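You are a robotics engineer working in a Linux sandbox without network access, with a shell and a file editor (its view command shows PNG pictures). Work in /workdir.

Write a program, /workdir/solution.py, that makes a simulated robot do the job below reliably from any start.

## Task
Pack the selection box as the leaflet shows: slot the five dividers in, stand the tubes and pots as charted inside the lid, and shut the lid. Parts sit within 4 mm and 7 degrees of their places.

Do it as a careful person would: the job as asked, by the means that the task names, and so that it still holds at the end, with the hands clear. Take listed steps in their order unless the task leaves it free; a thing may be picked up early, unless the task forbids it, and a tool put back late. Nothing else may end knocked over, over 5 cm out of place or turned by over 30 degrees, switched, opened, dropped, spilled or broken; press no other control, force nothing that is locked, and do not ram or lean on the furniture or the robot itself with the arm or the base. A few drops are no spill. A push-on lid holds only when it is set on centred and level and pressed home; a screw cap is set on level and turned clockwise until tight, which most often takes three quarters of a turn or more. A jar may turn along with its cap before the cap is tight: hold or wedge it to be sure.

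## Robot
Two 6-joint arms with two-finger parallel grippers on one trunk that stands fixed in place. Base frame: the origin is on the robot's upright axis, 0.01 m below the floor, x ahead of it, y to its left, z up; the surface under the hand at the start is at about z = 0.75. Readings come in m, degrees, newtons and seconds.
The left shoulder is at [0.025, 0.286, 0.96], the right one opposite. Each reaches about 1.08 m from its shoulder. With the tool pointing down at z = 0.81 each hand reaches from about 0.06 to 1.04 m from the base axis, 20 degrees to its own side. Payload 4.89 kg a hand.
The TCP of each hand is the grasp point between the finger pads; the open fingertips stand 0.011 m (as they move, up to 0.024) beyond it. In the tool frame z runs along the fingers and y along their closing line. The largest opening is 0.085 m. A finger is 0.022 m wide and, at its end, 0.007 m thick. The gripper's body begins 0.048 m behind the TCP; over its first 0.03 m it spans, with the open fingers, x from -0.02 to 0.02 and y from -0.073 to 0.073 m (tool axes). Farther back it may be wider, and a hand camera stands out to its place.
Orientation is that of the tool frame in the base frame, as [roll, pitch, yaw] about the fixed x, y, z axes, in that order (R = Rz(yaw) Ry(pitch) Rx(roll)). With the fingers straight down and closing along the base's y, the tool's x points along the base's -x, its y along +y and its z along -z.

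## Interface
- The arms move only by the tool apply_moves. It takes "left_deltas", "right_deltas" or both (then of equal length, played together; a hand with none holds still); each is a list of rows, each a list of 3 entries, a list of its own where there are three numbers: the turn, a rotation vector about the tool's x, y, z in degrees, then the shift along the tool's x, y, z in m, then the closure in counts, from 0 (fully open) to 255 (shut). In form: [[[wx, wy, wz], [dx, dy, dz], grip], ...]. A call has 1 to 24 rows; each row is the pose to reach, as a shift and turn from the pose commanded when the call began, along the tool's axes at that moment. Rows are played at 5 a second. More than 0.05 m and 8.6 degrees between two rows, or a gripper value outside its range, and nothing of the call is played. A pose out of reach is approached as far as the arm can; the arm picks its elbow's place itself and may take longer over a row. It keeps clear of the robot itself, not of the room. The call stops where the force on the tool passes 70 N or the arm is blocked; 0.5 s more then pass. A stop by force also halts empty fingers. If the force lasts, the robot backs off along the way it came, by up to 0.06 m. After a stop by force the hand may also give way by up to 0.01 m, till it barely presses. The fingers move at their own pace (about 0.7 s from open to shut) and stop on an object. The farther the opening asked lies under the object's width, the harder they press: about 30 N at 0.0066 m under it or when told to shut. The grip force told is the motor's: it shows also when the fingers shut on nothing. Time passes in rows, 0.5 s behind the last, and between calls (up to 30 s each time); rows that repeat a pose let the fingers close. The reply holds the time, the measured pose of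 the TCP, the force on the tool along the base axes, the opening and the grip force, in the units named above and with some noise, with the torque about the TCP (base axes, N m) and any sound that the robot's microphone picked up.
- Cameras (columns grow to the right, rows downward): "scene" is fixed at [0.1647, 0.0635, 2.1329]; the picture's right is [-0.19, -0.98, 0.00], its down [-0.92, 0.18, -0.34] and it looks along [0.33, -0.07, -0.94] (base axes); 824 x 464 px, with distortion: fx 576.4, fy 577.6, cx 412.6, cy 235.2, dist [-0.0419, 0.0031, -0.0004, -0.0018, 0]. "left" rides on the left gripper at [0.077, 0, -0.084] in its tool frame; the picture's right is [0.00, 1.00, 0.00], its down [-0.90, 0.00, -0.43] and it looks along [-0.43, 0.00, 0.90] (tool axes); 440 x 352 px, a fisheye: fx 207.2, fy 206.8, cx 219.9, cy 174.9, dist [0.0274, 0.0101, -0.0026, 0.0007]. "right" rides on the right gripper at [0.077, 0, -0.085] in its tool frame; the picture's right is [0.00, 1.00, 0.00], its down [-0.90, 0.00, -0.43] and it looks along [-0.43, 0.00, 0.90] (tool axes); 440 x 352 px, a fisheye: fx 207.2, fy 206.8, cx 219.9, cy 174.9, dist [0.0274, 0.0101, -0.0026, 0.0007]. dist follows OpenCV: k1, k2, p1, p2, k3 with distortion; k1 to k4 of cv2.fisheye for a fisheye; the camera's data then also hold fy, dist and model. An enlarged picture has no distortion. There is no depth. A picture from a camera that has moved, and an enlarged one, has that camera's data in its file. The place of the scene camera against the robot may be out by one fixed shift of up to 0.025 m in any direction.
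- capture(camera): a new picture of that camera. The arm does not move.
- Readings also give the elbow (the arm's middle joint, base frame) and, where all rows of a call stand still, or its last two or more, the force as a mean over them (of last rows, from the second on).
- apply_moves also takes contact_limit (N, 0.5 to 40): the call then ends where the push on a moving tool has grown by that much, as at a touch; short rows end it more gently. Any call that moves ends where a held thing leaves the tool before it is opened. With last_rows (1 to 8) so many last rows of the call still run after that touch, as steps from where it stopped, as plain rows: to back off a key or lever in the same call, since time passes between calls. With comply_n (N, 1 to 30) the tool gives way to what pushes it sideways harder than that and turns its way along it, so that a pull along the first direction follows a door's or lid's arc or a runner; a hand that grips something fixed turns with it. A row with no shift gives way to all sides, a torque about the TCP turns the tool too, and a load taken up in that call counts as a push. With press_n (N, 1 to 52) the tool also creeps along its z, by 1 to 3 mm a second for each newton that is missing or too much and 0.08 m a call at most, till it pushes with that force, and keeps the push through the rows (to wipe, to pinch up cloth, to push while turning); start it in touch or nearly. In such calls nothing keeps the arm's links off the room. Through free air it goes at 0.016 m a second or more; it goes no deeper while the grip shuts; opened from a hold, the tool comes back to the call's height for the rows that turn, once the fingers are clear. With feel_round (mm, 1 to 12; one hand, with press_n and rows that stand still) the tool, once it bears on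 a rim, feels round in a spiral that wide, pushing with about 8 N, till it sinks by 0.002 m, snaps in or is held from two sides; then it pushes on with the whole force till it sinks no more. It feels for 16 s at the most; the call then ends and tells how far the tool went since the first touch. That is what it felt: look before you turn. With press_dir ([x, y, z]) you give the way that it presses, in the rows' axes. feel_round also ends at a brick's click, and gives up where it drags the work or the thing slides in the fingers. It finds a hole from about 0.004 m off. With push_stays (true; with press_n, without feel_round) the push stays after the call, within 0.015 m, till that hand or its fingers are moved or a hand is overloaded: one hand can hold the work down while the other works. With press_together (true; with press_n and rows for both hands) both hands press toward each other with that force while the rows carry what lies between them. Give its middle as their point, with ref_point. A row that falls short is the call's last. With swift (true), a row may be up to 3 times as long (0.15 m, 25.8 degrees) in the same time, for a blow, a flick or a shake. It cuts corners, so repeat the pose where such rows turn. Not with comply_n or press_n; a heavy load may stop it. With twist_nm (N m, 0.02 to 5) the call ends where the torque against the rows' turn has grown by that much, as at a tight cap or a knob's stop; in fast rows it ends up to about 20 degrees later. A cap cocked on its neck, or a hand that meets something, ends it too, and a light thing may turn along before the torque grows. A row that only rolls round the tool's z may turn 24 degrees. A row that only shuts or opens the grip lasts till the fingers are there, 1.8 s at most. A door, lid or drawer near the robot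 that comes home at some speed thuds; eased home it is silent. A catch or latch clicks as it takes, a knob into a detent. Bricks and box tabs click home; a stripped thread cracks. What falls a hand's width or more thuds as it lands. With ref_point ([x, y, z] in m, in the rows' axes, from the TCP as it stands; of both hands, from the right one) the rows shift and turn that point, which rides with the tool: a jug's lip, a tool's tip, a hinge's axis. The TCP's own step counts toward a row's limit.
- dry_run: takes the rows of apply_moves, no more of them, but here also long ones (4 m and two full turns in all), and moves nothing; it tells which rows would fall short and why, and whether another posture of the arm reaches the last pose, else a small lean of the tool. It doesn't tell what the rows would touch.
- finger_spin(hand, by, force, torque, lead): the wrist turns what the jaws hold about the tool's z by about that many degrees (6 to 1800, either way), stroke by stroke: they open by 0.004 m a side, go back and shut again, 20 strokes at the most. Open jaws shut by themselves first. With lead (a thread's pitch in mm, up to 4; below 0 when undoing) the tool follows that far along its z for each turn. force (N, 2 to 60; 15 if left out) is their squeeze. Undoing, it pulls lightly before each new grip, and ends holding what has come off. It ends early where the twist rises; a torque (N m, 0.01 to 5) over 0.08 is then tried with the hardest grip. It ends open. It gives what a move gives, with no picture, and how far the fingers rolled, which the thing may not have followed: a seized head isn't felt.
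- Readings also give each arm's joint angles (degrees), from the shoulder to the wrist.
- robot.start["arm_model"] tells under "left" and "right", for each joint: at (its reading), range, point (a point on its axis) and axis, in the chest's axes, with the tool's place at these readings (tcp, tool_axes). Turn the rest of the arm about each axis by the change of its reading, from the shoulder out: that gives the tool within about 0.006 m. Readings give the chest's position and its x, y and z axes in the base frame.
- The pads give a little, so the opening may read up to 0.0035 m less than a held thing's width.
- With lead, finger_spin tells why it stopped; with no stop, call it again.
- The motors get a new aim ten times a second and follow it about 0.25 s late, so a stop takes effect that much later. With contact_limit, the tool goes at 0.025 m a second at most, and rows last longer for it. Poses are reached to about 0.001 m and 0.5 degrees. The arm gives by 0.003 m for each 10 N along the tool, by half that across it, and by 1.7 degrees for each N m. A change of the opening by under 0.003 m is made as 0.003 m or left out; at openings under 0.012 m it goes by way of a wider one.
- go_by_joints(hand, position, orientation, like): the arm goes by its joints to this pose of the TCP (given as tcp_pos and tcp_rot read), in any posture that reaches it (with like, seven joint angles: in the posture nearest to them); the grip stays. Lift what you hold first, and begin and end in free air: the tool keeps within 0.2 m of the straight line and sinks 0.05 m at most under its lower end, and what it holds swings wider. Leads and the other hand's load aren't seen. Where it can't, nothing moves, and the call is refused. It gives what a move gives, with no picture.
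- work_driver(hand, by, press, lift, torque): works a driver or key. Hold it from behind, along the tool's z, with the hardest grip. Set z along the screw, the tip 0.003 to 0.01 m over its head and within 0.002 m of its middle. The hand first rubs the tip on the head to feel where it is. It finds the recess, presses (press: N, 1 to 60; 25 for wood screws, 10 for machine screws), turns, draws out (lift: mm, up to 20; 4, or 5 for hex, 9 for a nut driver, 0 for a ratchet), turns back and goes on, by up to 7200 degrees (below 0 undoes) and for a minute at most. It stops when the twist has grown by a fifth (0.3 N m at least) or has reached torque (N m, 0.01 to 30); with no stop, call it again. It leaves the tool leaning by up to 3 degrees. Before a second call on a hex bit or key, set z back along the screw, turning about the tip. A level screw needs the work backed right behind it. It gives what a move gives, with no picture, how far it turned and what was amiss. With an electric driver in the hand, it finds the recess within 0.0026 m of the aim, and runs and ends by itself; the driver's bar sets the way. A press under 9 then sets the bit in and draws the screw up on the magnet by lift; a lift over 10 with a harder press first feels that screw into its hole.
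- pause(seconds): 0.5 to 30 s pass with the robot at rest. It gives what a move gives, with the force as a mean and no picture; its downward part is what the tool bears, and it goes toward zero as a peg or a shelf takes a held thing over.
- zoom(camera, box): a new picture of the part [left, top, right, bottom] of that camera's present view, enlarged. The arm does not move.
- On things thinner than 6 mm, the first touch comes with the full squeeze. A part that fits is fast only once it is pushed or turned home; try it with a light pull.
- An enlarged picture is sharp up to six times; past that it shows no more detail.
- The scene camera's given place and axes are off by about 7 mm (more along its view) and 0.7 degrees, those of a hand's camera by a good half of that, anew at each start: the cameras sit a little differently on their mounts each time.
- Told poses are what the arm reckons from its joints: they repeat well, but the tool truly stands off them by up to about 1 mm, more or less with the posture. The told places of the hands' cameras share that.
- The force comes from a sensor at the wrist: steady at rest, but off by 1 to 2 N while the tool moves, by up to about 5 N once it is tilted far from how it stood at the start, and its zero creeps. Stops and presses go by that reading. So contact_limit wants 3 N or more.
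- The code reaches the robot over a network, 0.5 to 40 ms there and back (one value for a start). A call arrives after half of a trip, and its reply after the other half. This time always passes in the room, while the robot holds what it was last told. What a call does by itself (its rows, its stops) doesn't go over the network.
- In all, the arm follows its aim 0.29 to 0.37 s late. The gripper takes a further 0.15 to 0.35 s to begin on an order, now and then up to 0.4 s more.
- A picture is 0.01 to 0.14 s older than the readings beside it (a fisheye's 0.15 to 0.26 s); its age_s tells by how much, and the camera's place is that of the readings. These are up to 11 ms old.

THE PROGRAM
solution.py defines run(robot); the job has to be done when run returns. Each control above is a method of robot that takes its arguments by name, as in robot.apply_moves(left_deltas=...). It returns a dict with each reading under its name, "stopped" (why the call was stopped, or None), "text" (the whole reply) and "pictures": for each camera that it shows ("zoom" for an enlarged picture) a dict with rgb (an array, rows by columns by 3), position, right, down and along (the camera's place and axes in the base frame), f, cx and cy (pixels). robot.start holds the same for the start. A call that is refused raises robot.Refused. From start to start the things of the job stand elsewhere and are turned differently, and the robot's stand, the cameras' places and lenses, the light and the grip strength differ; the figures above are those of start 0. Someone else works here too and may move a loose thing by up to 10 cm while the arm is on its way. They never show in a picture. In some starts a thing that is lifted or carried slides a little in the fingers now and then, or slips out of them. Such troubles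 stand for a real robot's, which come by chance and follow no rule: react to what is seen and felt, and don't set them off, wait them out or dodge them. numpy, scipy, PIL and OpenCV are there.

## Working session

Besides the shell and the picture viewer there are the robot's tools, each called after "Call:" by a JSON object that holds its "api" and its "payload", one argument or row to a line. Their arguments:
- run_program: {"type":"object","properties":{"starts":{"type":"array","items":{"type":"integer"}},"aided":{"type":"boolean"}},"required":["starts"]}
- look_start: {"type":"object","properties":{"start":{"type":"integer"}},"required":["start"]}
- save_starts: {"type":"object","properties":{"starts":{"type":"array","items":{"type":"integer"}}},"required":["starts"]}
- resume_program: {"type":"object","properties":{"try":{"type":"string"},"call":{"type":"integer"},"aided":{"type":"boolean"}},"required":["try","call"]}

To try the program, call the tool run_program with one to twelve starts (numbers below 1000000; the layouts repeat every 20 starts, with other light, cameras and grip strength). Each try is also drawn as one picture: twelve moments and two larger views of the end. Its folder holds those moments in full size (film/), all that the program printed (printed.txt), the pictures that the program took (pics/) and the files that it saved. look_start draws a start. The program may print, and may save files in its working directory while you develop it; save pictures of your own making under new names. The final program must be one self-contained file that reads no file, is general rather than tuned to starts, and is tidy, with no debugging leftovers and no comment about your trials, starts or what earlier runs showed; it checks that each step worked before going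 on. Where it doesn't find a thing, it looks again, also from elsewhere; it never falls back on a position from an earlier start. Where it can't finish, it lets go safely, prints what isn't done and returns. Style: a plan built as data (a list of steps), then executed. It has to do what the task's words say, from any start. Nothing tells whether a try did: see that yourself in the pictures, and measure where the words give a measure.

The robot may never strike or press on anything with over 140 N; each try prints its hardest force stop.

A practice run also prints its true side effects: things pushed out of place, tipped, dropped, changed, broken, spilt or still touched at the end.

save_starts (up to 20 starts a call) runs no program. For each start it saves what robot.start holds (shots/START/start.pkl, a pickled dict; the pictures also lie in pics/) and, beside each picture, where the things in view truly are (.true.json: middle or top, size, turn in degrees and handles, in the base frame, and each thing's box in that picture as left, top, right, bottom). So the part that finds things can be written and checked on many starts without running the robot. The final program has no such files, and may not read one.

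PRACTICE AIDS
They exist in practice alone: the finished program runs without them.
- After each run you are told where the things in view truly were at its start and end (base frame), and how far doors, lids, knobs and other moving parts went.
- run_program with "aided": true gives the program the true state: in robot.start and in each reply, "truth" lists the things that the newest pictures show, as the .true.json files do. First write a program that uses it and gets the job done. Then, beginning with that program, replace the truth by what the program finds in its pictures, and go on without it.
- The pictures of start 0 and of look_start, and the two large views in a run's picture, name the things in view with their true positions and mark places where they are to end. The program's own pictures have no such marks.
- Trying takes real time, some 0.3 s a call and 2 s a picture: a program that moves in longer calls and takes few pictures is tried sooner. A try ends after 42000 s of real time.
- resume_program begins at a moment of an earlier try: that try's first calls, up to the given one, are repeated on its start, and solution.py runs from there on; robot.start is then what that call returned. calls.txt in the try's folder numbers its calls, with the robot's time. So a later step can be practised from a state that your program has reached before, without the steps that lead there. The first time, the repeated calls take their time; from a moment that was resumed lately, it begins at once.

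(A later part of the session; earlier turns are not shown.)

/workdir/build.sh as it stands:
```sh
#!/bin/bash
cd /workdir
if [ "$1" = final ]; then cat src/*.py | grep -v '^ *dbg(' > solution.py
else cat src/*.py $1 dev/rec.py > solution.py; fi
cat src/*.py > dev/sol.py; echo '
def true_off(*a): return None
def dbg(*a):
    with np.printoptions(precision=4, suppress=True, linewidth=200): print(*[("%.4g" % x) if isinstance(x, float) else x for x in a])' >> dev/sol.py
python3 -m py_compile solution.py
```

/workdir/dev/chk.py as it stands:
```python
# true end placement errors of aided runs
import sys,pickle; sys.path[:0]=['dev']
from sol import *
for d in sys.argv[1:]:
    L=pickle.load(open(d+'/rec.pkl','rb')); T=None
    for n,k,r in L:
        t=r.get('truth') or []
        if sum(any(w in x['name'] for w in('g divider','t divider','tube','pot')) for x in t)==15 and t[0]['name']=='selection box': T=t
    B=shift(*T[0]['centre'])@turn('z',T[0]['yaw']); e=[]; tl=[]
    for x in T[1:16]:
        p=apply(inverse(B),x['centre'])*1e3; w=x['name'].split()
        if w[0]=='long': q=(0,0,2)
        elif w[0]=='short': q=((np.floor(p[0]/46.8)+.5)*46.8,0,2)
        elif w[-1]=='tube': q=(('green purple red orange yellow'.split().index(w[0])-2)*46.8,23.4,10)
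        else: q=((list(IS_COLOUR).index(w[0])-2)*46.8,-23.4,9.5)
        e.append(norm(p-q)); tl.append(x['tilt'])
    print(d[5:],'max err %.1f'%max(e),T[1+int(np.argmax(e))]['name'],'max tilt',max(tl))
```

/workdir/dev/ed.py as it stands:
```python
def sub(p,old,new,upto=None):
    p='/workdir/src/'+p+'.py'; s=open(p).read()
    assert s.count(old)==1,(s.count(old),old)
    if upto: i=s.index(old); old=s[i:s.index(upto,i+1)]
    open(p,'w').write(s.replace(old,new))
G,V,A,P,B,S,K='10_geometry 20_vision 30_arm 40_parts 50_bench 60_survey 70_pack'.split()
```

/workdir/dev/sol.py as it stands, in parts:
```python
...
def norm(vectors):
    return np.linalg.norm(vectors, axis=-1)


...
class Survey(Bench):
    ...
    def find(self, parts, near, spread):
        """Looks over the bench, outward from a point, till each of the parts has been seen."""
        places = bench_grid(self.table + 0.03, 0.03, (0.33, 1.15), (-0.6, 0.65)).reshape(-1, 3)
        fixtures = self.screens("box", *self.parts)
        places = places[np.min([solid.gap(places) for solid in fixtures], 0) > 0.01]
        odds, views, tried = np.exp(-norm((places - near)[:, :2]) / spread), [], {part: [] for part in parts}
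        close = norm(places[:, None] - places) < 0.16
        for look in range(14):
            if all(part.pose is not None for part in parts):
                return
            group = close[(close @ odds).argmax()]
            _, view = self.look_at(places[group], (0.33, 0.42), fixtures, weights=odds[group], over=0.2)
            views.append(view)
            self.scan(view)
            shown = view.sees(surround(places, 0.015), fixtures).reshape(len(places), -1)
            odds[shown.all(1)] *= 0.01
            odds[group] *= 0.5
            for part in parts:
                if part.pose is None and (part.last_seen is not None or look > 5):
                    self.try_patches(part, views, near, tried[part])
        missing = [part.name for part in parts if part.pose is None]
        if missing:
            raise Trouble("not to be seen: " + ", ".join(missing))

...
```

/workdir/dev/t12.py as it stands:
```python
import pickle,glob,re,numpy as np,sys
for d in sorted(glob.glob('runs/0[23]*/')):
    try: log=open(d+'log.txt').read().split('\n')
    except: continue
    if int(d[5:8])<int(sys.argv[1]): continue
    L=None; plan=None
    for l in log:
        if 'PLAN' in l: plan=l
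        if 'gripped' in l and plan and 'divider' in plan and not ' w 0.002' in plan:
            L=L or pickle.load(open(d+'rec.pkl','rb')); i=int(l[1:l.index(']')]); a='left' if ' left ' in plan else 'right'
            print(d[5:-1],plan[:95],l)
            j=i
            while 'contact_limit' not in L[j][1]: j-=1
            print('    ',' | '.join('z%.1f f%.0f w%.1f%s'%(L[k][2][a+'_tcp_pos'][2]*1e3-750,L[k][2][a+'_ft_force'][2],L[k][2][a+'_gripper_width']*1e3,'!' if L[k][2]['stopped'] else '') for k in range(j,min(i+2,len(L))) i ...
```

View /tmp/m.png

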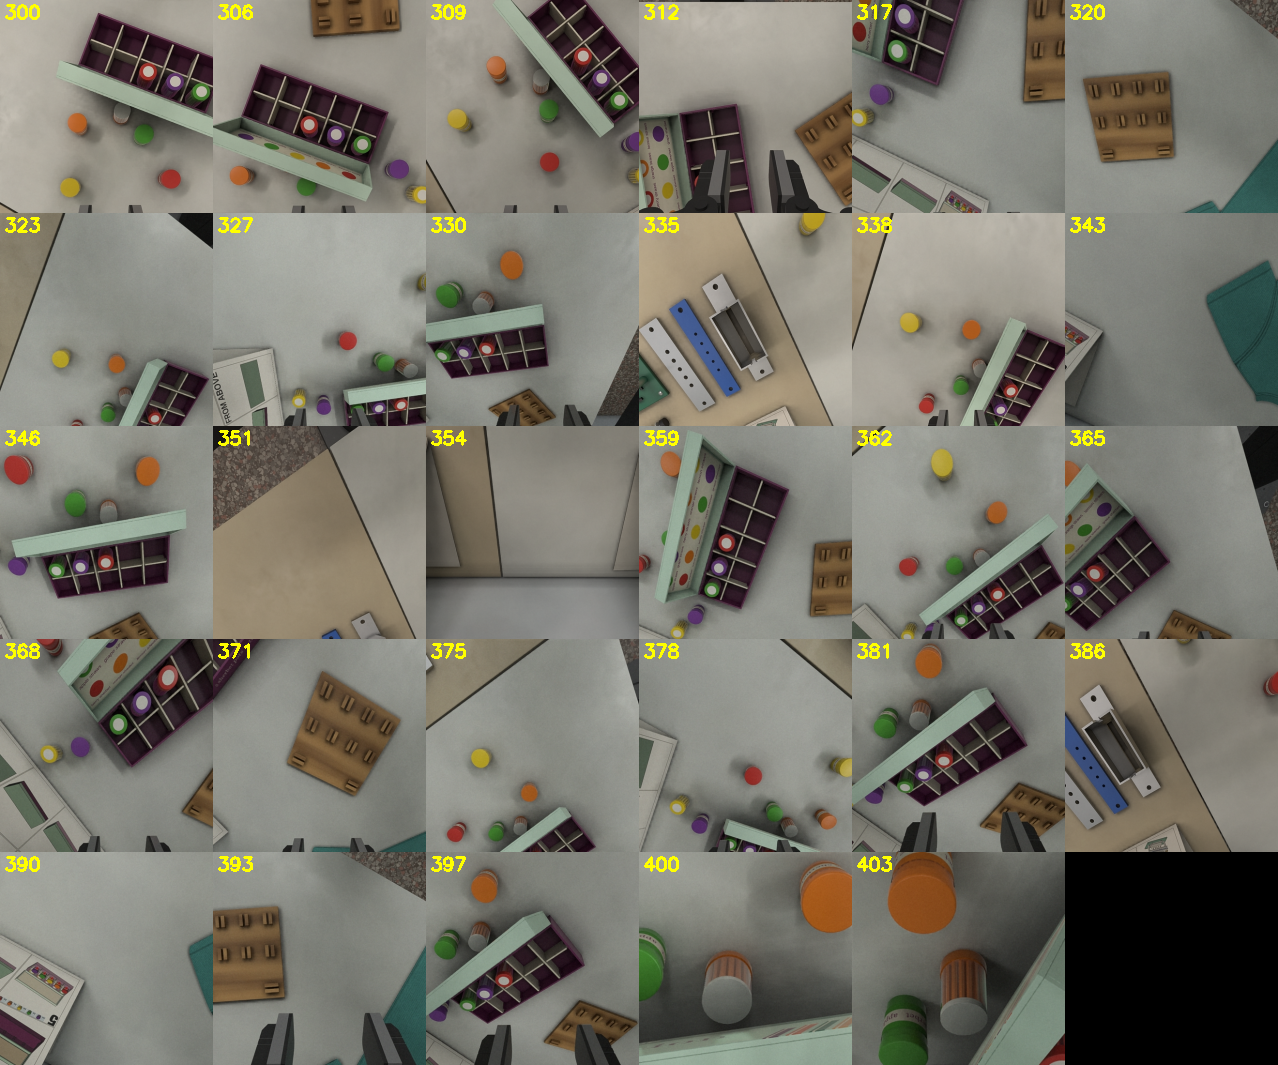

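```bash
cd /workdir && python3 - <<'E'
import sys; sys.path.insert(0,'dev')
from ed import *
sub(S,'''        close = norm(places[:, None] - places) < 0.16
''','''        close = norm(places[:, None] - places) < 0.16
        lost = any(part.last_seen is not None for part in parts)
        slant = 35 * lost       # from right above, a tube on its cap or a card on its edge hardly shows
''')
sub(S,'''fixtures, weights=odds[group], over=0.2)''','''fixtures, weights=odds[group], slant=slant, over=0.2)''')
sub(S,'''(part.last_seen is not None or look > 5)''','''(lost or look > 5)''')
E
grep -n "PLACED\|PLAN" runs/034_start210/log.txt | head -12 | cut -c1-80; python3 dev/mkresume.py 034_start210:260 && ./build.sh dev/e6.py
```

```text
67:[63] PLAN long divider left 0.8 tilt 0 w 0.0027 -0.045 -56.25 0.022 [0. 0. 0.
79:[89] PLACED long divider [-0.7 -0.2 -0.1] tilt 0 True
80:[89] PLAN short divider left 1.033 tilt 7 w 0.0027 0.0239 33.59 0.022 [0. 0. 
95:[113] PLACED short divider [-0.6  0.5 -0.1] tilt 0 True
96:[113] PLAN short divider left 1.033 tilt 7 w 0.0027 0.0239 33.57 0.022 [0. 0.
112:[137] PLACED short divider [-0.6  0.8 -0.1] tilt 0 True
113:[137] PLAN short divider left 1.033 tilt 7 w 0.0027 0.0239 33.55 0.022 [0. 0
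132:[162] PLACED short divider [-1.4  0.5 -0.1] tilt 0 True
133:[162] PLAN short divider left 1.033 tilt 7 w 0.0027 0.0239 33.54 0.022 [0. 0
149:[187] PLACED short divider [-1.3  0.5 -0.1] tilt 0 True
150:[187] PLAN green tube left 0.8 tilt 0 w 0.029 -2.836e-18 -75 0.055 [0. 0. 0.
159:[207] PLACED green tube [-0.  -0.1 -0.1] tilt 0 True
```

Call:
{"api": "resume_program", "payload": {
  "try": "034_start210",
  "call": 257,
  "aided": true
}}

```text
start 210: the program ran to its end; ended at 962 s after 275 calls; force stops 0; side effects: none; picture: runs/037_start210/film.png
truly, at the start (base frame, m): selection box middle [0.569, 0.046, 0.766], turned -171.0 degrees; long divider middle [0.564, 0.321, 0.772], turned -56.0 degrees; short divider middle [0.454, 0.321, 0.772], turned 34.0 degrees; short divider middle [0.476, 0.287, 0.772], turned 34.0 degrees; short divider middle [0.499, 0.253, 0.772], turned 34.0 degrees; short divider middle [0.522, 0.219, 0.772], turned 34.0 degrees; green straw tube middle [0.658, -0.221, 0.772], turned -16.0 degrees; purple straw tube middle [0.827, -0.22, 0.772], turned 64.0 degrees; red straw tube middle [0.83, -0.157, 0.772], turned 49.0 degrees; orange straw tube middle [0.595, -0.145, 0.772], turned 127.0 degrees; yellow straw tube middle [0.797, 0.015, 0.772], turned 84.0 degrees; red sherbet pot middle [0.697, -0.114, 0.771], turned 144.0 degrees; orange sherbet pot middle [0.511, -0.111, 0.771], turned 83.0 degrees; yellow sherbet pot middle [0.556, -0.212, 0.771], turned 159.0 degrees; green sherbet pot middle [0.619, -0.07, 0.771], turned -56.0 degrees; purple sherbet pot middle [0.742, 0.033, 0.771], turned -28.0 degrees
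truly, at the end (base frame, m): selection box middle [0.57, 0.046, 0.766], turned -171.0 degrees; long divider middle [0.57, 0.046, 0.768], turned 9.0 degrees; short divider middle [0.639, 0.057, 0.768], turned 99.0 degrees; short divider middle [0.593, 0.049, 0.768], turned 99.0 degrees; short divider middle [0.546, 0.042, 0.768], turned 99.0 degrees; short divider middle [0.5, 0.034, 0.768], turned 99.0 degrees; green straw tube middle [0.666, 0.038, 0.776], turned -22.0 degrees; purple straw tube middle [0.62, 0.03, 0.776], turned 73.0 degrees; red straw tube middle [0.573, 0.022, 0.776], turned 43.0 degrees; yellow straw tube middle [0.48, 0.008, 0.776], turned 78.0 degrees; purple sherbet pot middle [0.473, 0.054, 0.775], turned -35.0 degrees; teal t-shirt middle [0.567, 0.753, 0.752], its own corners (two of the hem, then the upper outer ends) [[0.306, 0.571, 0.751], [0.307, 0.936, 0.752], [0.695, 1.027, 0.752], [0.693, 0.478, 0.752]], the middle of its top edge [0.79, 0.752, 0.751], 100% lying open
truly, parts that move: selection box lid turns from 0 (shut) to 112 (open) degrees: 114.1 at the start, -0 to 114.3 on the way, -0 at the end
The box is packed and shut.
```

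```bash
cd /workdir && python3 dev/ev.py runs/037_start210; python3 dev/chk.py runs/037_start210; python3 dev/mkresume.py 034_start210:162 && ./build.sh dev/e6.py
```

```text
== runs/037_start210
  30 LOCATE orange tube 237.8 162.1 TRUE [3.5 4.3 4.8] tilt 180
  41 ASIDE orange tube [ 0.76   -0.188   0.7646] 90 45.1
  62 LOCATE orange tube 724.9 90.67 TRUE [ 0.  -0.8  1.4] tilt 89
  69 ASIDE orange tube [0.66   0.212  0.7646] 90 30.13
  73 in_hand orange tube [ 4.0898 -0.3512  0.8969] 2.159 0.8611 31 was [0.5 0.1 0.2] tilt 89 TRUE [-2.8  0.4 -0.6] tilt 89
  90 LOCATE orange tube 815.4 89.21 TRUE [-0.4 -0.3  1.2] tilt 89
  97 ASIDE orange tube [ 0.76   -0.21    0.7501] 0 53.01
  275 cpu 92.38
037_start210 max err 1.2 green sherbet pot max tilt 0
```

Call:
{"api": "resume_program", "payload": {
  "try": "033_start210",
  "call": 193,
  "aided": true
}}

```text
start 210: the program ran to its end; ended at 859 s after 292 calls; force stops 0; side effects: none; picture: runs/038_start210/film.png
truly, at the start (base frame, m): selection box middle [0.569, 0.046, 0.766], turned -171.0 degrees; long divider middle [0.564, 0.321, 0.772], turned -56.0 degrees; short divider middle [0.454, 0.321, 0.772], turned 34.0 degrees; short divider middle [0.476, 0.287, 0.772], turned 34.0 degrees; short divider middle [0.499, 0.253, 0.772], turned 34.0 degrees; short divider middle [0.522, 0.219, 0.772], turned 34.0 degrees; green straw tube middle [0.658, -0.221, 0.772], turned -16.0 degrees; purple straw tube middle [0.827, -0.22, 0.772], turned 64.0 degrees; red straw tube middle [0.83, -0.157, 0.772], turned 49.0 degrees; orange straw tube middle [0.595, -0.145, 0.772], turned 127.0 degrees; yellow straw tube middle [0.797, 0.015, 0.772], turned 84.0 degrees; red sherbet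 pot middle [0.697, -0.114, 0.771], turned 144.0 degrees; orange sherbet pot middle [0.511, -0.111, 0.771], turned 83.0 degrees; yellow sherbet pot middle [0.556, -0.212, 0.771], turned 159.0 degrees; green sherbet pot middle [0.619, -0.07, 0.771], turned -56.0 degrees; purple sherbet pot middle [0.742, 0.033, 0.771], turned -28.0 degrees
truly, at the end (base frame, m): selection box middle [0.57, 0.046, 0.766], turned -171.0 degrees; long divider middle [0.57, 0.045, 0.768], turned 9.0 degrees; short divider middle [0.64, 0.057, 0.768], turned 100.0 degrees; short divider middle [0.593, 0.049, 0.768], turned 99.0 degrees; short divider middle [0.501, 0.034, 0.768], turned 99.0 degrees; short divider middle [0.547, 0.042, 0.768], turned 99.0 degrees; green straw tube middle [0.667, 0.038, 0.776], turned -22.0 degrees; purple straw tube middle [0.62, 0.03, 0.776], turned 73.0 degrees; red straw tube middle [0.574, 0.021, 0.776], turned 43.0 degrees; orange straw tube middle [0.528, 0.016, 0.776], turned 136.0 degrees; yellow straw tube middle [0.481, 0.008, 0.776], turned 79.0 degrees; red sherbet pot middle [0.659, 0.083, 0.775], turned 138.0 degrees; yellow sherbet pot middle [0.566, 0.069, 0.775], turned 153.0 degrees; purple sherbet pot middle [0.474, 0.054, 0.775], turned -33.0 degrees; teal t-shirt middle [0.567, 0.753, 0.752], its own corners (two of the hem, then the upper outer ends) [[0.306, 0.571, 0.751], [0.307, 0.936, 0.752], [0.695, 1.027, 0.752], [0.693, 0.478, 0.752]], the middle of its top edge [0.79, 0.752, 0.751], 100% lying open
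The box is packed and shut.
```

```bash
cd /workdir && python3 dev/ev.py runs/038_start210; python3 dev/chk.py runs/038_start210; python3 dev/t12.py 38; ./build.sh
```

```text
== runs/038_start210
  7 MOVED short divider
  19 LOCATE short divider 1728 96.9 TRUE [-0.4 -1.9  0.4] tilt 90
  26 gripped True 0.003112 0.0281 17.9
  27 HANDOVER left [0.66   0.19   0.8301] [0.0239 0.     0.0376]
  50 seat [-0.1097  0.5464 17.4061] 0.0024
  51 seat [ 0.0903  0.4464 17.0061] 0.0024
  292 cpu 44.06
038_start210 max err 1.9 red straw tube max tilt 0
038_start210 [19] PLAN short divider left 0.8 tilt 1.207e-06 w 0.028 -0.01505 33.39 0.042 [0. 0. 0.] [26] gripped True 0.003112 0.0281 17.9
     z21.8 f1 w42.0! | z23.4 f6 w28.1 | z23.4 f6 w28.1 | z70.6 f-1 w28.1
```

Call:
{"api": "run_program", "payload": {
  "starts": [160,163,164,166,168,173,174,175,176,178],
  "aided": true
}}

```text
start 160: the program ran to its end; ended at 1508 s after 608 calls; force stops 0; side effects: none; picture: runs/039_start160/film.png
truly, at the start (base frame, m): selection box middle [0.678, 0.041, 0.764], turned -65.0 degrees; long divider middle [0.593, 0.343, 0.77], turned -50.0 degrees; short divider middle [0.483, 0.331, 0.77], turned 40.0 degrees; short divider middle [0.509, 0.3, 0.77], turned 40.0 degrees; short divider middle [0.535, 0.268, 0.77], turned 40.0 degrees; short divider middle [0.562, 0.237, 0.77], turned 40.0 degrees; green straw tube middle [0.721, -0.143, 0.77], turned -11.0 degrees; purple straw tube middle [0.723, -0.264, 0.77], turned 171.0 degrees; red straw tube middle [0.786, -0.224, 0.77], turned 132.0 degrees; orange straw tube middle [0.503, -0.286, 0.77], turned -143.0 degrees; yellow straw tube middle [0.819, -0.113, 0.77], turned -83.0 degrees; red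 sherbet pot middle [0.661, -0.216, 0.77], turned -73.0 degrees; orange sherbet pot middle [0.952, -0.147, 0.77], turned -155.0 degrees; yellow sherbet pot middle [0.526, 0.015, 0.77], turned -107.0 degrees; green sherbet pot middle [0.533, 0.133, 0.77], turned -134.0 degrees; purple sherbet pot middle [0.644, -0.15, 0.77], turned 120.0 degrees
truly, at the end (base frame, m): selection box middle [0.678, 0.041, 0.764], turned -65.0 degrees; long divider middle [0.678, 0.041, 0.766], turned -65.0 degrees; short divider middle [0.648, 0.105, 0.766], turned 25.0 degrees; short divider middle [0.668, 0.063, 0.766], turned 25.0 degrees; short divider middle [0.688, 0.02, 0.766], turned 25.0 degrees; short divider middle [0.707, -0.023, 0.766], turned 25.0 degrees; green straw tube middle [0.659, 0.135, 0.774], turned -17.0 degrees; purple straw tube middle [0.741, -0.303, 0.763], turned -152.0 degrees; red straw tube middle [0.786, -0.224, 0.77], turned 132.0 degrees; orange straw tube middle [0.503, -0.286, 0.77], turned -143.0 degrees; yellow straw tube middle [0.819, -0.113, 0.77], turned -83.0 degrees; red sherbet pot middle [0.661, -0.216, 0.77], turned -73.0 degrees; orange sherbet pot middle [0.952, -0.147, 0.77], turned -155.0 degrees; yellow sherbet pot middle [0.526, 0.015, 0.77], turned -107.0 degrees; green sherbet pot middle [0.533, 0.133, 0.77], turned -134.0 degrees; purple sherbet pot middle [0.644, -0.15, 0.77], turned 120.0 degrees
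slot in short divider 3: the short divider slipped out of the fingers
fill cell 2 of the back row: the purple tube slipped out of the fingers
fill cell 2 of the back row: not to be seen: purple tube
fill cell 2 of the back row: not to be seen: purple tube
fill cell 2 of the back row: not to be seen: purple tube
fill cell 2 of the back row: not to be seen: purple tube
fill cell 2 of the back row: not to be seen: purple tube
fill cell 2 of the back row: the fingers missed the purple tube
fill cell 2 of the back row: the fingers missed the purple tube
fill cell 2 of the back row: the fingers missed the purple tube
fill cell 2 of the back row: the fingers missed the purple tube
Not done: fill cell 2 of the back row; fill cell 3 of the back row; fill cell 4 of the back row; fill cell 5 of the back row; fill cell 1 of the front row; fill cell 2 of the front row; fill cell 3 of the front row; fill cell 4 of the front row; fill cell 5 of the front row; check the packing; shut the lid

start 163: the program ran to its end; ended at 739 s after 460 calls; force stops 0; side effects: none; picture: runs/039_start163/film.png
truly, at the start (base frame, m): selection box middle [0.627, -0.108, 0.755], turned 3.0 degrees; long divider middle [0.664, 0.139, 0.761], turned -64.0 degrees; short divider middle [0.554, 0.153, 0.761], turned 26.0 degrees; short divider middle [0.572, 0.117, 0.761], turned 26.0 degrees; short divider middle [0.591, 0.08, 0.761], turned 26.0 degrees; short divider middle [0.609, 0.043, 0.761], turned 26.0 degrees; green straw tube middle [0.57, -0.193, 0.761], turned -89.0 degrees; purple straw tube middle [0.764, 0.091, 0.761], turned 180.0 degrees; red straw tube middle [0.834, -0.294, 0.761], turned -168.0 degrees; orange straw tube middle [0.788,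 -0.206, 0.761], turned -19.0 degrees; yellow straw tube middle [0.887, -0.048, 0.761], turned -90.0 degrees; red sherbet pot middle [0.649, -0.367, 0.761], turned 158.0 degrees; orange sherbet pot middle [0.68, -0.224, 0.761], turned -35.0 degrees; yellow sherbet pot middle [0.587, -0.311, 0.761], turned 95.0 degrees; green sherbet pot middle [0.794, -0.397, 0.761], turned 162.0 degrees; purple sherbet pot middle [0.855, -0.173, 0.761], turned -115.0 degrees
truly, at the end (base frame, m): selection box middle [0.628, -0.107, 0.755], turned 3.0 degrees; long divider middle [0.628, -0.107, 0.757], turned 3.0 degrees; short divider middle [0.557, -0.111, 0.757], turned 93.0 degrees; short divider middle [0.604, -0.109, 0.757], turned 93.0 degrees; short divider middle [0.652, -0.106, 0.757], turned 93.0 degrees; short divider middle [0.698, -0.104, 0.757], turned 93.0 degrees; green straw tube middle [0.533, -0.088, 0.765], turned -86.0 degrees; purple straw tube middle [0.579, -0.086, 0.765], turned -177.0 degrees; red straw tube middle [0.626, -0.083, 0.765], turned -166.0 degrees; orange straw tube middle [0.673, -0.082, 0.765], turned -16.0 degrees; yellow straw tube middle [0.721, -0.079, 0.765], turned -101.0 degrees; red sherbet pot middle [0.536, -0.136, 0.765], turned 161.0 degrees; orange sherbet pot middle [0.582, -0.133, 0.765], turned -32.0 degrees; yellow sherbet pot middle [0.629, -0.13, 0.765], turned 93.0 degrees; green sherbet pot middle [0.677, -0.13, 0.765], turned 165.0 degrees; purple sherbet pot middle [0.723, -0.126, 0.765], turned -111.0 degrees
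The box is packed and shut.

start 164: the program ran to its end; ended at 696 s after 415 calls; force stops 0; side effects: none; picture: runs/039_start164/film.png
truly, at the start (base frame, m): selection box middle [0.497, 0.032, 0.764], turned -1.0 degrees; long divider middle [0.716, 0.283, 0.77], turned -63.0 degrees; short divider middle [0.606, 0.296, 0.77], turned 27.0 degrees; short divider middle [0.625, 0.259, 0.77], turned 27.0 degrees; short divider middle [0.644, 0.223, 0.77], turned 27.0 degrees; short divider middle [0.662, 0.186, 0.77], turned 27.0 degrees; green straw tube middle [0.614, -0.132, 0.77], turned -76.0 degrees; purple straw tube middle [0.837, -0.226, 0.77], turned 83.0 degrees; red straw tube middle [0.746, -0.204, 0.77], turned -165.0 degrees; orange straw tube middle [0.534, -0.346, 0.77], turned 107.0 degrees; yellow straw tube middle [0.531, -0.192, 0.77], turned 159.0 degrees; red sherbet pot middle [0.671, -0.179, 0.769], turned -73.0 degrees; orange sherbet pot middle [0.924, -0.207, 0.769], turned 64.0 degrees; yellow sherbet pot middle [0.696, -0.008, 0.769], turned 121.0 degrees; green sherbet pot middle [0.818, -0.104, 0.769], turned -122.0 degrees; purple sherbet pot middle [0.718, -0.082, 0.769], turned 7.0 degrees
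truly, at the end (base frame, m): selection box middle [0.497, 0.034, 0.764], turned -2.0 degrees; long divider middle [0.497, 0.034, 0.766], turned -2.0 degrees; short divider middle [0.427, 0.035, 0.766], turned 89.0 degrees; short divider middle [0.474, 0.034, 0.766], turned 89.0 degrees; short divider middle [0.521, 0.033, 0.766], turned 89.0 degrees; short divider middle [0.568, 0.032, 0.766], turned 88.0 degrees; green straw tube middle [0.404, 0.059, 0.774], turned -78.0 degrees; purple straw tube middle [0.451, 0.059, 0.774], turned 81.0 degrees; red straw tube middle [0.498, 0.058, 0.774], turned -167.0 degrees; orange straw tube middle [0.545, 0.057, 0.774], turned 106.0 degrees; yellow straw tube middle [0.592, 0.056, 0.774], turned 165.0 degrees; red sherbet pot middle [0.402, 0.013, 0.773], turned -75.0 degrees; orange sherbet pot middle [0.45, 0.012, 0.773], turned 63.0 degrees; yellow sherbet pot middle [0.497, 0.011, 0.773], turned 120.0 degrees; green sherbet pot middle [0.544, 0.01, 0.773], turned -124.0 degrees; purple sherbet pot middle [0.591, 0.008, 0.773], turned 6.0 degrees
The box is packed and shut.

start 166: the program ran to its end; ended at 639 s after 396 calls; force stops 0; side effects: none; picture: runs/039_start166/film.png
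truly, at the start (base frame, m): selection box middle [0.622, 0.04, 0.754], turned 95.0 degrees; long divider middle [0.709, 0.317, 0.76], turned -88.0 degrees; short divider middle [0.615, 0.375, 0.76], turned 2.0 degrees; short divider middle [0.616, 0.334, 0.76], turned 2.0 degrees; short divider middle [0.618, 0.293, 0.76], turned 2.0 degrees; short divider middle [0.619, 0.252, 0.76], turned 2.0 degrees; green straw tube middle [0.759, 0.081, 0.76], turned 18.0 degrees; purple straw tube middle [0.664, -0.223, 0.76], turned -103.0 degrees; red straw tube middle [0.84, 0.027, 0.76], turned 32.0 degrees; orange straw tube middle [0.73, -0.294, 0.76], turned -142.0 degrees; yellow straw tube middle [0.663, -0.299, 0.76], turned 111.0 degrees; red sherbet pot middle [0.832, -0.27, 0.76], turned -103.0 degrees; orange sherbet pot middle [0.556, -0.22, 0.76], turned 64.0 degrees; yellow sherbet pot middle [0.725, -0.078, 0.76], turned -14.0 degrees; green sherbet pot middle [0.771, -0.137, 0.76], turned -117.0 degrees; purple sherbet pot middle [0.462, -0.046, 0.76], turned -176.0 degrees
truly, at the end (base frame, m): selection box middle [0.622, 0.041, 0.754], turned 95.0 degrees; long divider middle [0.622, 0.04, 0.756], turned -85.0 degrees; short divider middle [0.627, -0.029, 0.756], turned 4.0 degrees; short divider middle [0.624, 0.017, 0.756], turned 4.0 degrees; short divider middle [0.62, 0.064, 0.756], turned 5.0 degrees; short divider middle [0.616, 0.111, 0.756], turned 5.0 degrees; green straw tube middle [0.606, -0.055, 0.764], turned 23.0 degrees; purple straw tube middle [0.602, -0.008, 0.764], turned -99.0 degrees; red straw tube middle [0.599, 0.038, 0.764], turned 36.0 degrees; orange straw tube middle [0.595, 0.086, 0.764], turned -152.0 degrees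; yellow straw tube middle [0.591, 0.132, 0.764], turned 130.0 degrees; red sherbet pot middle [0.654, -0.052, 0.764], turned -98.0 degrees; orange sherbet pot middle [0.649, -0.004, 0.764], turned 70.0 degrees; yellow sherbet pot middle [0.645, 0.041, 0.764], turned -10.0 degrees; green sherbet pot middle [0.641, 0.089, 0.764], turned -112.0 degrees; purple sherbet pot middle [0.638, 0.136, 0.764], turned -141.0 degrees
The box is packed and shut.

start 168: the program ran to its end; ended at 671 s after 410 calls; force stops 0; side effects: none; picture: runs/039_start168/film.png
truly, at the start (base frame, m): selection box middle [0.715, 0.085, 0.76], turned 53.0 degrees; long divider middle [0.896, 0.349, 0.766], turned -104.0 degrees; short divider middle [0.821, 0.431, 0.766], turned -14.0 degrees; short divider middle [0.812, 0.391, 0.766], turned -14.0 degrees; short divider middle [0.802, 0.351, 0.766], turned -14.0 degrees; short divider middle [0.793, 0.311, 0.766], turned -14.0 degrees; green straw tube middle [0.697, -0.139, 0.766], turned -140.0 degrees; purple straw tube middle [0.978, -0.187, 0.766], turned 177.0 degrees; red straw tube middle [0.977, -0.239, 0.766], turned 177.0 degrees; orange straw tube middle [0.755, -0.159, 0.766], turned 20.0 degrees; yellow straw tube middle [0.783, -0.214, 0.766], turned -104.0 degrees; red sherbet pot middle [0.589, -0.1, 0.765], turned -173.0 degrees; orange sherbet pot middle [0.602, -0.243, 0.765], turned -124.0 degrees; yellow sherbet pot middle [0.859, -0.154, 0.765], turned 170.0 degrees; green sherbet pot middle [0.89, -0.09, 0.765], turned -33.0 degrees; purple sherbet pot middle [0.865, -0.007, 0.765], turned -105.0 degrees
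truly, at the end (base frame, m): selection box middle [0.715, 0.085, 0.76], turned 53.0 degrees; long divider middle [0.715, 0.085, 0.762], turned -127.0 degrees; short divider middle [0.672, 0.029, 0.762], turned -37.0 degrees; short divider middle [0.701, 0.066, 0.762], turned -37.0 degrees; short divider middle [0.728, 0.103, 0.762], turned -37.0 degrees; short divider middle [0.758, 0.141, 0.762], turned -37.0 degrees; green straw tube middle [0.639, 0.024, 0.77], turned -146.0 degrees; purple straw tube middle [0.668, 0.061, 0.77], turned -84.0 degrees; red straw tube middle [0.696, 0.099, 0.77], turned 170.0 degrees; orange straw tube middle [0.724, 0.136, 0.77], turned 41.0 degrees; yellow straw tube middle [0.752, 0.174, 0.77], turned -96.0 degrees; red sherbet pot middle [0.677, -0.004, 0.769], turned -173.0 degrees; orange sherbet pot middle [0.705, 0.034, 0.769], turned -115.0 degrees; yellow sherbet pot middle [0.734, 0.071, 0.769], turned 163.0 degrees; green sherbet pot middle [0.762, 0.108, 0.769], turned -40.0 degrees; purple sherbet pot middle [0.79, 0.147, 0.769], turned -110.0 degrees
The box is packed and shut.

start 173: the program ran to its end; ended at 740 s after 428 calls; force stops 0; side effects: none; picture: runs/039_start173/film.png
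truly, at the start (base frame, m): selection box middle [0.81, -0.246, 0.753], turned 83.0 degrees; long divider middle [0.902, 0.038, 0.759], turned -125.0 degrees; short divider middle [0.863, 0.142, 0.759], turned -35.0 degrees; short divider middle [0.839, 0.108, 0.759], turned -35.0 degrees; short divider middle [0.815, 0.075, 0.759], turned -35.0 degrees; short divider middle [0.791, 0.041, 0.759], turned -35.0 degrees; green straw tube middle [0.76, -0.44, 0.759], turned 163.0 degrees; purple straw tube middle [0.497, -0.233, 0.759], turned 32.0 degrees; red straw tube middle [0.446, -0.433, 0.759], turned 106.0 degrees; orange straw tube middle [0.47, -0.366, 0.759], turned 156.0 degrees; yellow straw tube middle [0.706, -0.486, 0.759], turned 59.0 degrees; red sherbet pot middle [0.635, -0.268, 0.758], turned -47.0 degrees; orange sherbet pot middle [0.692, -0.188, 0.758], turned 8.0 degrees; yellow sherbet pot middle [0.659, -0.351, 0.758], turned -77.0 degrees; green sherbet pot middle [0.827, -0.428, 0.758], turned -65.0 degrees; purple sherbet pot middle [0.61, -0.08, 0.758], turned 161.0 degrees
truly, at the end (base frame, m): selection box middle [0.81, -0.246, 0.753], turned 83.0 degrees; long divider middle [0.81, -0.247, 0.755], turned -97.0 degrees; short divider middle [0.801, -0.316, 0.755], turned -7.0 degrees; short divider middle [0.807, -0.27, 0.755], turned 173.0 degrees; short divider middle [0.813, -0.223, 0.755], turned -7.0 degrees; short divider middle [0.818, -0.177, 0.755], turned -7.0 degrees; purple straw tube middle [0.781, -0.291, 0.763], turned 26.0 degrees; red straw tube middle [0.787, -0.243, 0.763], turned 84.0 degrees; orange straw tube middle [0.792, -0.197, 0.763], turned 149.0 degrees; yellow straw tube middle [0.798, -0.151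, 0.763], turned 52.0 degrees; red sherbet pot middle [0.821, -0.342, 0.762], turned -53.0 degrees; orange sherbet pot middle [0.828, -0.296, 0.762], turned 46.0 degrees; yellow sherbet pot middle [0.834, -0.25, 0.762], turned -54.0 degrees; green sherbet pot middle [0.84, -0.204, 0.762], turned -71.0 degrees; purple sherbet pot middle [0.845, -0.156, 0.762], turned 154.0 degrees
The box is packed and shut.

start 174: the program ran to its end; ended at 704 s after 417 calls; force stops 0; side effects: none; picture: runs/039_start174/film.png
truly, at the start (base frame, m): selection box middle [0.649, -0.015, 0.754], turned -3.0 degrees; long divider middle [0.83, 0.171, 0.76], turned -79.0 degrees; short divider middle [0.728, 0.214, 0.76], turned 11.0 degrees; short divider middle [0.736, 0.174, 0.76], turned 11.0 degrees; short divider middle [0.744, 0.134, 0.76], turned 11.0 degrees; short divider middle [0.751, 0.093, 0.76], turned 11.0 degrees; green straw tube middle [0.533, -0.106, 0.76], turned -153.0 degrees; purple straw tube middle [0.697, -0.152, 0.76], turned 92.0 degrees; red straw tube middle [0.88, -0.039, 0.76], turned -15.0 degrees; orange straw tube middle [0.568, -0.319, 0.76], turned -160.0 degrees; yellow straw tube middle [0.641, -0.29, 0.76], turned 120.0 degrees; red sherbet pot middle [0.689, -0.234, 0.76], turned -132.0 degrees; orange sherbet pot middle [0.646, -0.364, 0.76], turned -148.0 degrees; yellow sherbet pot middle [0.923, -0.343, 0.76], turned -129.0 degrees; green sherbet pot middle [0.836, -0.289, 0.76], turned -28.0 degrees; purple sherbet pot middle [0.798, -0.416, 0.76], turned 105.0 degrees
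truly, at the end (base frame, m): selection box middle [0.649, -0.014, 0.754], turned -2.0 degrees; long divider middle [0.649, -0.014, 0.756], turned -2.0 degrees; short divider middle [0.579, -0.012, 0.756], turned 88.0 degrees; short divider middle [0.625, -0.013, 0.756], turned 88.0 degrees; short divider middle [0.672, -0.015, 0.756], turned -92.0 degrees; green straw tube middle [0.556, 0.013, 0.764], turned -156.0 degrees; purple straw tube middle [0.603, 0.012, 0.764], turned 90.0 degrees; red straw tube middle [0.649, 0.009, 0.764], turned -18.0 degrees; orange straw tube middle [0.697, 0.008, 0.764], turned -163.0 degrees; yellow straw tube middle [0.744, 0.006, 0.764], turned 117.0 degrees; red sherbet pot middle [0.554, -0.033, 0.764], turned -135.0 degrees; orange sherbet pot middle [0.602, -0.036, 0.764], turned -150.0 degrees; yellow sherbet pot middle [0.648, -0.037, 0.764], turned -86.0 degrees; green sherbet pot middle [0.694, -0.04, 0.764], turned -30.0 degrees; purple sherbet pot middle [0.741, -0.042, 0.764], turned 103.0 degrees
The box is packed and shut.

start 175: the program ran to its end; ended at 665 s after 398 calls; force stops 0; side effects: none; picture: runs/039_start175/film.png
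truly, at the start (base frame, m): selection box middle [0.773, -0.093, 0.753], turned 82.0 degrees; long divider middle [0.882, 0.214, 0.759], turned -83.0 degrees; short divider middle [0.783, 0.265, 0.759], turned 7.0 degrees; short divider middle [0.788, 0.224, 0.759], turned 7.0 degrees; short divider middle [0.793, 0.183, 0.759], turned 7.0 degrees; short divider middle [0.798, 0.143, 0.759], turned 7.0 degrees; green straw tube middle [0.6, -0.007, 0.759], turned -152.0 degrees; purple straw tube middle [0.814, -0.36, 0.759], turned -10.0 degrees; red straw tube middle [0.898, -0.051, 0.759], turned 38.0 degrees; orange straw tube middle [0.938, -0.298, 0.759], turned -27.0 degrees; yellow straw tube middle [0.777, -0.265, 0.759], turned 68.0 degrees; red sherbet pot middle [0.897, -0.191, 0.758], turned -12.0 degrees; orange sherbet pot middle [0.559, -0.155, 0.758], turned -2.0 degrees; yellow sherbet pot middle [0.878, -0.357, 0.758], turned 119.0 degrees; green sherbet pot middle [0.598, -0.242, 0.758], turned -95.0 degrees; purple sherbet pot middle [0.643, -0.158, 0.758], turned -76.0 degrees
truly, at the end (base frame, m): selection box middle [0.774, -0.093, 0.753], turned 82.0 degrees; long divider middle [0.774, -0.094, 0.755], turned -98.0 degrees; short divider middle [0.765, -0.163, 0.755], turned 172.0 degrees; short divider middle [0.771, -0.117, 0.755], turned -8.0 degrees; short divider middle [0.783, -0.024, 0.755], turned -8.0 degrees; green straw tube middle [0.737, -0.184, 0.763], turned -159.0 degrees; purple straw tube middle [0.744, -0.138, 0.763], turned -33.0 degrees; red straw tube middle [0.75, -0.091, 0.763], turned 47.0 degrees; orange straw tube middle [0.756, -0.045, 0.763], turned -34.0 degrees; yellow straw tube middle [0.762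, 0.002, 0.763], turned 61.0 degrees; orange sherbet pot middle [0.791, -0.144, 0.762], turned -10.0 degrees; yellow sherbet pot middle [0.797, -0.098, 0.762], turned 126.0 degrees; green sherbet pot middle [0.803, -0.051, 0.762], turned -88.0 degrees; purple sherbet pot middle [0.809, -0.004, 0.762], turned -114.0 degrees
The box is packed and shut.

start 176: the program ran to its end; ended at 677 s after 409 calls; force stops 0; side effects: none; picture: runs/039_start176/film.png
truly, at the start (base frame, m): selection box middle [0.708, 0.041, 0.746], turned 98.0 degrees; long divider middle [0.666, 0.311, 0.752], turned -88.0 degrees; short divider middle [0.572, 0.369, 0.752], turned 2.0 degrees; short divider middle [0.574, 0.328, 0.752], turned 2.0 degrees; short divider middle [0.575, 0.287, 0.752], turned 2.0 degrees; short divider middle [0.577, 0.246, 0.752], turned 2.0 degrees; green straw tube middle [0.447, -0.198, 0.752], turned -104.0 degrees; purple straw tube middle [0.821, -0.078, 0.752], turned -37.0 degrees; red straw tube middle [0.62, -0.331, 0.752], turned 52.0 degrees; orange straw tube middle [0.56, 0.065, 0.752], turned 37.0 degrees; yellow straw tube middle [0.757, -0.207, 0.752], turned 52.0 degrees; red sherbet pot middle [0.618, -0.224, 0.752], turned -173.0 degrees; orange sherbet pot middle [0.58, -0.099, 0.752], turned -136.0 degrees; yellow sherbet pot middle [0.819, -0.206, 0.752], turned -92.0 degrees; green sherbet pot middle [0.832, -0.009, 0.752], turned -16.0 degrees; purple sherbet pot middle [0.819, -0.139, 0.752], turned 49.0 degrees
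truly, at the end (base frame, m): selection box middle [0.707, 0.041, 0.746], turned 98.0 degrees; long divider middle [0.707, 0.041, 0.748], turned -82.0 degrees; short divider middle [0.716, -0.029, 0.748], turned 8.0 degrees; short divider middle [0.71, 0.018, 0.748], turned 8.0 degrees; short divider middle [0.704, 0.064, 0.748], turned 8.0 degrees; short divider middle [0.697, 0.111, 0.748], turned 8.0 degrees; green straw tube middle [0.696, -0.055, 0.756], turned -111.0 degrees; purple straw tube middle [0.689, -0.008, 0.756], turned -10.0 degrees; red straw tube middle [0.684, 0.038, 0.756], turned 30.0 degrees; orange straw tube middle [0.678, 0.084, 0.756], turned 60.0 degrees; yellow straw tube middle [0.672, 0.131, 0.756], turned 45.0 degrees; red sherbet pot middle [0.743, -0.048, 0.756], turned 180.0 degrees; orange sherbet pot middle [0.736, -0.002, 0.756], turned -113.0 degrees; yellow sherbet pot middle [0.73, 0.045, 0.756], turned -99.0 degrees; purple sherbet pot middle [0.718, 0.137, 0.756], turned 43.0 degrees; teal t-shirt middle [0.5, 0.71, 0.732], its own corners (two of the hem, then the upper outer ends) [[0.265, 0.496, 0.732], [0.219, 0.858, 0.733], [0.59, 0.999, 0.733], [0.661, 0.454, 0.733]], the middle of its top edge [0.722, 0.739, 0.732], 100% lying open
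fill cell 2 of the back row: the fingers missed the purple tube
The box is packed and shut.

start 178: the program ran to its end; ended at 816 s after 455 calls; force stops 0; side effects: none; picture: runs/039_start178/film.png
truly, at the start (base frame, m): selection box middle [0.723, 0.232, 0.752], turned -82.0 degrees; long divider middle [0.744, 0.489, 0.758], turned -109.0 degrees; short divider middle [0.678, 0.577, 0.758], turned -19.0 degrees; short divider middle [0.664, 0.539, 0.758], turned -19.0 degrees; short divider middle [0.651, 0.5, 0.758], turned -19.0 degrees; short divider middle [0.637, 0.461, 0.758], turned -19.0 degrees; green straw tube middle [0.577, -0.03, 0.758], turned 15.0 degrees; red straw tube middle [0.9, 0.057, 0.758], turned 26.0 degrees; orange straw tube middle [1.058, 0.114, 0.758], turned -136.0 degrees; yellow straw tube middle [0.604, 0.248, 0.758], turned 12.0 degrees; red sherbet pot middle [0.665, -0.014, 0.758], turned -100.0 degrees; orange sherbet pot middle [0.822, 0.005, 0.758], turned -146.0 degrees; yellow sherbet pot middle [0.802, 0.074, 0.758], turned 75.0 degrees; green sherbet pot middle [0.577, 0.182, 0.758], turned 90.0 degrees; purple sherbet pot middle [0.859, -0.07, 0.758], turned -13.0 degrees; divider holder middle [0.686, 0.51, 0.744], turned -109.0 degrees
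truly, at the end (base frame, m): selection box middle [0.684, 0.24, 0.752], turned -86.0 degrees; long divider middle [0.684, 0.24, 0.754], turned -86.0 degrees; short divider middle [0.68, 0.31, 0.754], turned 4.0 degrees; short divider middle [0.683, 0.264, 0.754], turned 4.0 degrees; short divider middle [0.686, 0.217, 0.754], turned 3.0 degrees; short divider middle [0.688, 0.17, 0.754], turned 4.0 degrees; green straw tube middle [0.702, 0.336, 0.762], turned 4.0 degrees; purple straw tube middle [0.706, 0.289, 0.762], turned 105.0 degrees; red straw tube middle [0.708, 0.241, 0.762], turned 15.0 degrees; orange straw tube middle [0.711, 0.195, 0.762], turned -148.0 degrees; yellow straw tube middle [0.713, 0.148, 0.762], turned 16.0 degrees; red sherbet pot middle [0.656, 0.332, 0.762], turned -96.0 degrees; green sherbet pot middle [0.663, 0.192, 0.762], turned 94.0 degrees; purple sherbet pot middle [0.667, 0.145, 0.762], turned -9.0 degrees; teal t-shirt middle [0.504, 0.875, 0.738], its own corners (two of the hem, then the upper outer ends) [[0.294, 0.638, 0.738], [0.209, 0.992, 0.739], [0.564, 1.172, 0.739], [0.691, 0.638, 0.739]], the middle of its top edge [0.722, 0.927, 0.738], 100% lying open
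truly, parts that move: selection box lid turns from 0 (shut) to 112 (open) degrees: 112 at the start, 112 to 125 on the way, 125 at the end
The box is packed and shut.
```

```bash
cd /workdir && python3 dev/chk.py runs/039_start1{63,64,66,68,73,74,75,76,78}; python3 dev/ev.py runs/039_start160 runs/039_start176; grep -v "cand\|fit_box" runs/039_start160/log.txt | awk '/purple tube slipped/{f=1} f' | grep -v "FAIL\|LOCATE\|gripped" | cut -c1-150
```

```text
039_start163 max err 2.4 green sherbet pot max tilt 0
039_start164 max err 2.0 yellow straw tube max tilt 0
039_start166 max err 2.1 yellow sherbet pot max tilt 0
039_start168 max err 1.4 purple sherbet pot max tilt 0
039_start173 max err 2.0 green sherbet pot max tilt 0
039_start174 max err 1.6 purple sherbet pot max tilt 0
039_start175 max err 2.1 red sherbet pot max tilt 0
039_start176 max err 1.5 purple straw tube max tilt 0
039_start178 max err 2.0 purple straw tube max tilt 0
== runs/039_start160
  140 FAIL slot in short divider 3 the short divider slipped out of the fingers
  153 LOCATE short divider 422 176.9 TRUE [-0.1 -0.8 -0.2] tilt 0
  230 FAIL fill cell 2 of the back row the purple tube slipped out of the fingers
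  242 LOCATE purple tube 54.96 133.7 TRUE [-1.6  0.  13.1] tilt 89
  288 FAIL fill cell 2 of the back row not to be seen: purple tube
  300 LOCATE purple tube 167.1 133.4 TRUE [-0.7  1.6 13.1] tilt 89
  350 FAIL fill cell 2 of the back row not to be seen: purple tube
  363 LOCATE purple tube 166.4 133.2 TRUE [-1.1  1.2 12.9] tilt 89
  410 FAIL fill cell 2 of the back row not to be seen: purple tube
  424 LOCATE purple tube 153 132.1 TRUE [-2.1  0.8 12.9] tilt 89
  474 FAIL fill cell 2 of the back row not to be seen: purple tube
  488 LOCATE purple tube 153.3 133.3 TRUE [-1.1  1.  13.4] tilt 89
  535 FAIL fill cell 2 of the back row not to be seen: purple tube
  547 LOCATE purple tube 423.2 90.33 TRUE [ 0.1 -0.2  2. ] tilt 89
  551 gripped True 0.02613 0.0555 0.6
  553 FAIL fill cell 2 of the back row the fingers missed the purple tube
  565 LOCATE purple tube 459.4 91.3 TRUE [ 0.3 -0.7  2.3] tilt 89
  569 gripped True 0.02673 0.0555 0.4
  571 FAIL fill cell 2 of the back row the fingers missed the purple tube
  583 LOCATE purple tube 458.5 91.79 TRUE [ 0.8 -0.4  2.1] tilt 89
  587 gripped True 0.02691 0.0555 0
  589 FAIL fill cell 2 of the back row the fingers missed the purple tube
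  601 LOCATE purple tube 460.6 91.79 TRUE [ 0.7 -0.5  1.9] tilt 89
  605 gripped True 0.02653 0.0555 0.4
  607 FAIL fill cell 2 of the back row the fingers missed the purple tube
  608 cpu 464.8
== runs/039_start176
  205 FAIL fill cell 2 of the back row the fingers missed the purple tube
  409 cpu 39.13
[233] patch purple tube [ 0.7399 -0.3103]
[291] patch purple tube [ 0.7416 -0.3096]
[353] patch purple tube [ 0.7465 -0.3085]
[413] patch purple tube [ 0.7416 -0.3116]
[477] patch purple tube [ 0.7418 -0.31  ]
[538] patch purple tube [ 0.7369 -0.307 ]
[547] confirm 0.514 92
[547] PLAN purple tube right 6.196 tilt 33.53 w 0.029 -0.01659 -61.13 0.055 [0. 0. 0.]
[550] refit purple tube [0.6743 0.3674] 0.8814 52 TRUE [-0.2 -0.   2.1] tilt 89
[551]    ! apply_moves stopped in row 8 (right hand): the force on the tool changed by as much as was asked; the  {}
[556] patch purple tube [ 0.7408 -0.3075]
[565] confirm 0.4451 81
[565] PLAN purple tube right 6.381 tilt 34.41 w 0.029 -0.01659 -60.79 0.055 [0. 0. 0.]
[568] refit purple tube [1.2099 0.1072] 0.8475 50 TRUE [-0.5 -0.1  1.8] tilt 89
[569]    ! apply_moves stopped in row 8 (right hand): the force on the tool changed by as much as was asked; the  {}
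[574] patch purple tube [ 0.741  -0.3076]
[583] confirm 0.5083 92
[583] PLAN purple tube right 6.493 tilt 34.87 w 0.029 -0.01659 -60.21 0.055 [0. 0. 0.]
[586] refit purple tube [1.1218 0.4343] 0.8983 53 TRUE [-0.6 -0.1  2. ] tilt 89
[587]    ! apply_moves stopped in row 8 (right hand): the force on the tool changed by as much as was asked; the  {}
[592] patch purple tube [ 0.7418 -0.3077]
[601] confirm 0.4807 87
[601] PLAN purple tube right 6.505 tilt 34.87 w 0.029 -0.01659 -60.54 0.055 [0. 0. 0.]
[604] refit purple tube [0.4667 0.5981] 0.8136 48 TRUE [-0.7 -0.1  2.2] tilt 89
[605]    ! apply_moves stopped in row 8 (right hand): the force on the tool changed by as much as was asked; the  {}
[608] cpu 464.8
```

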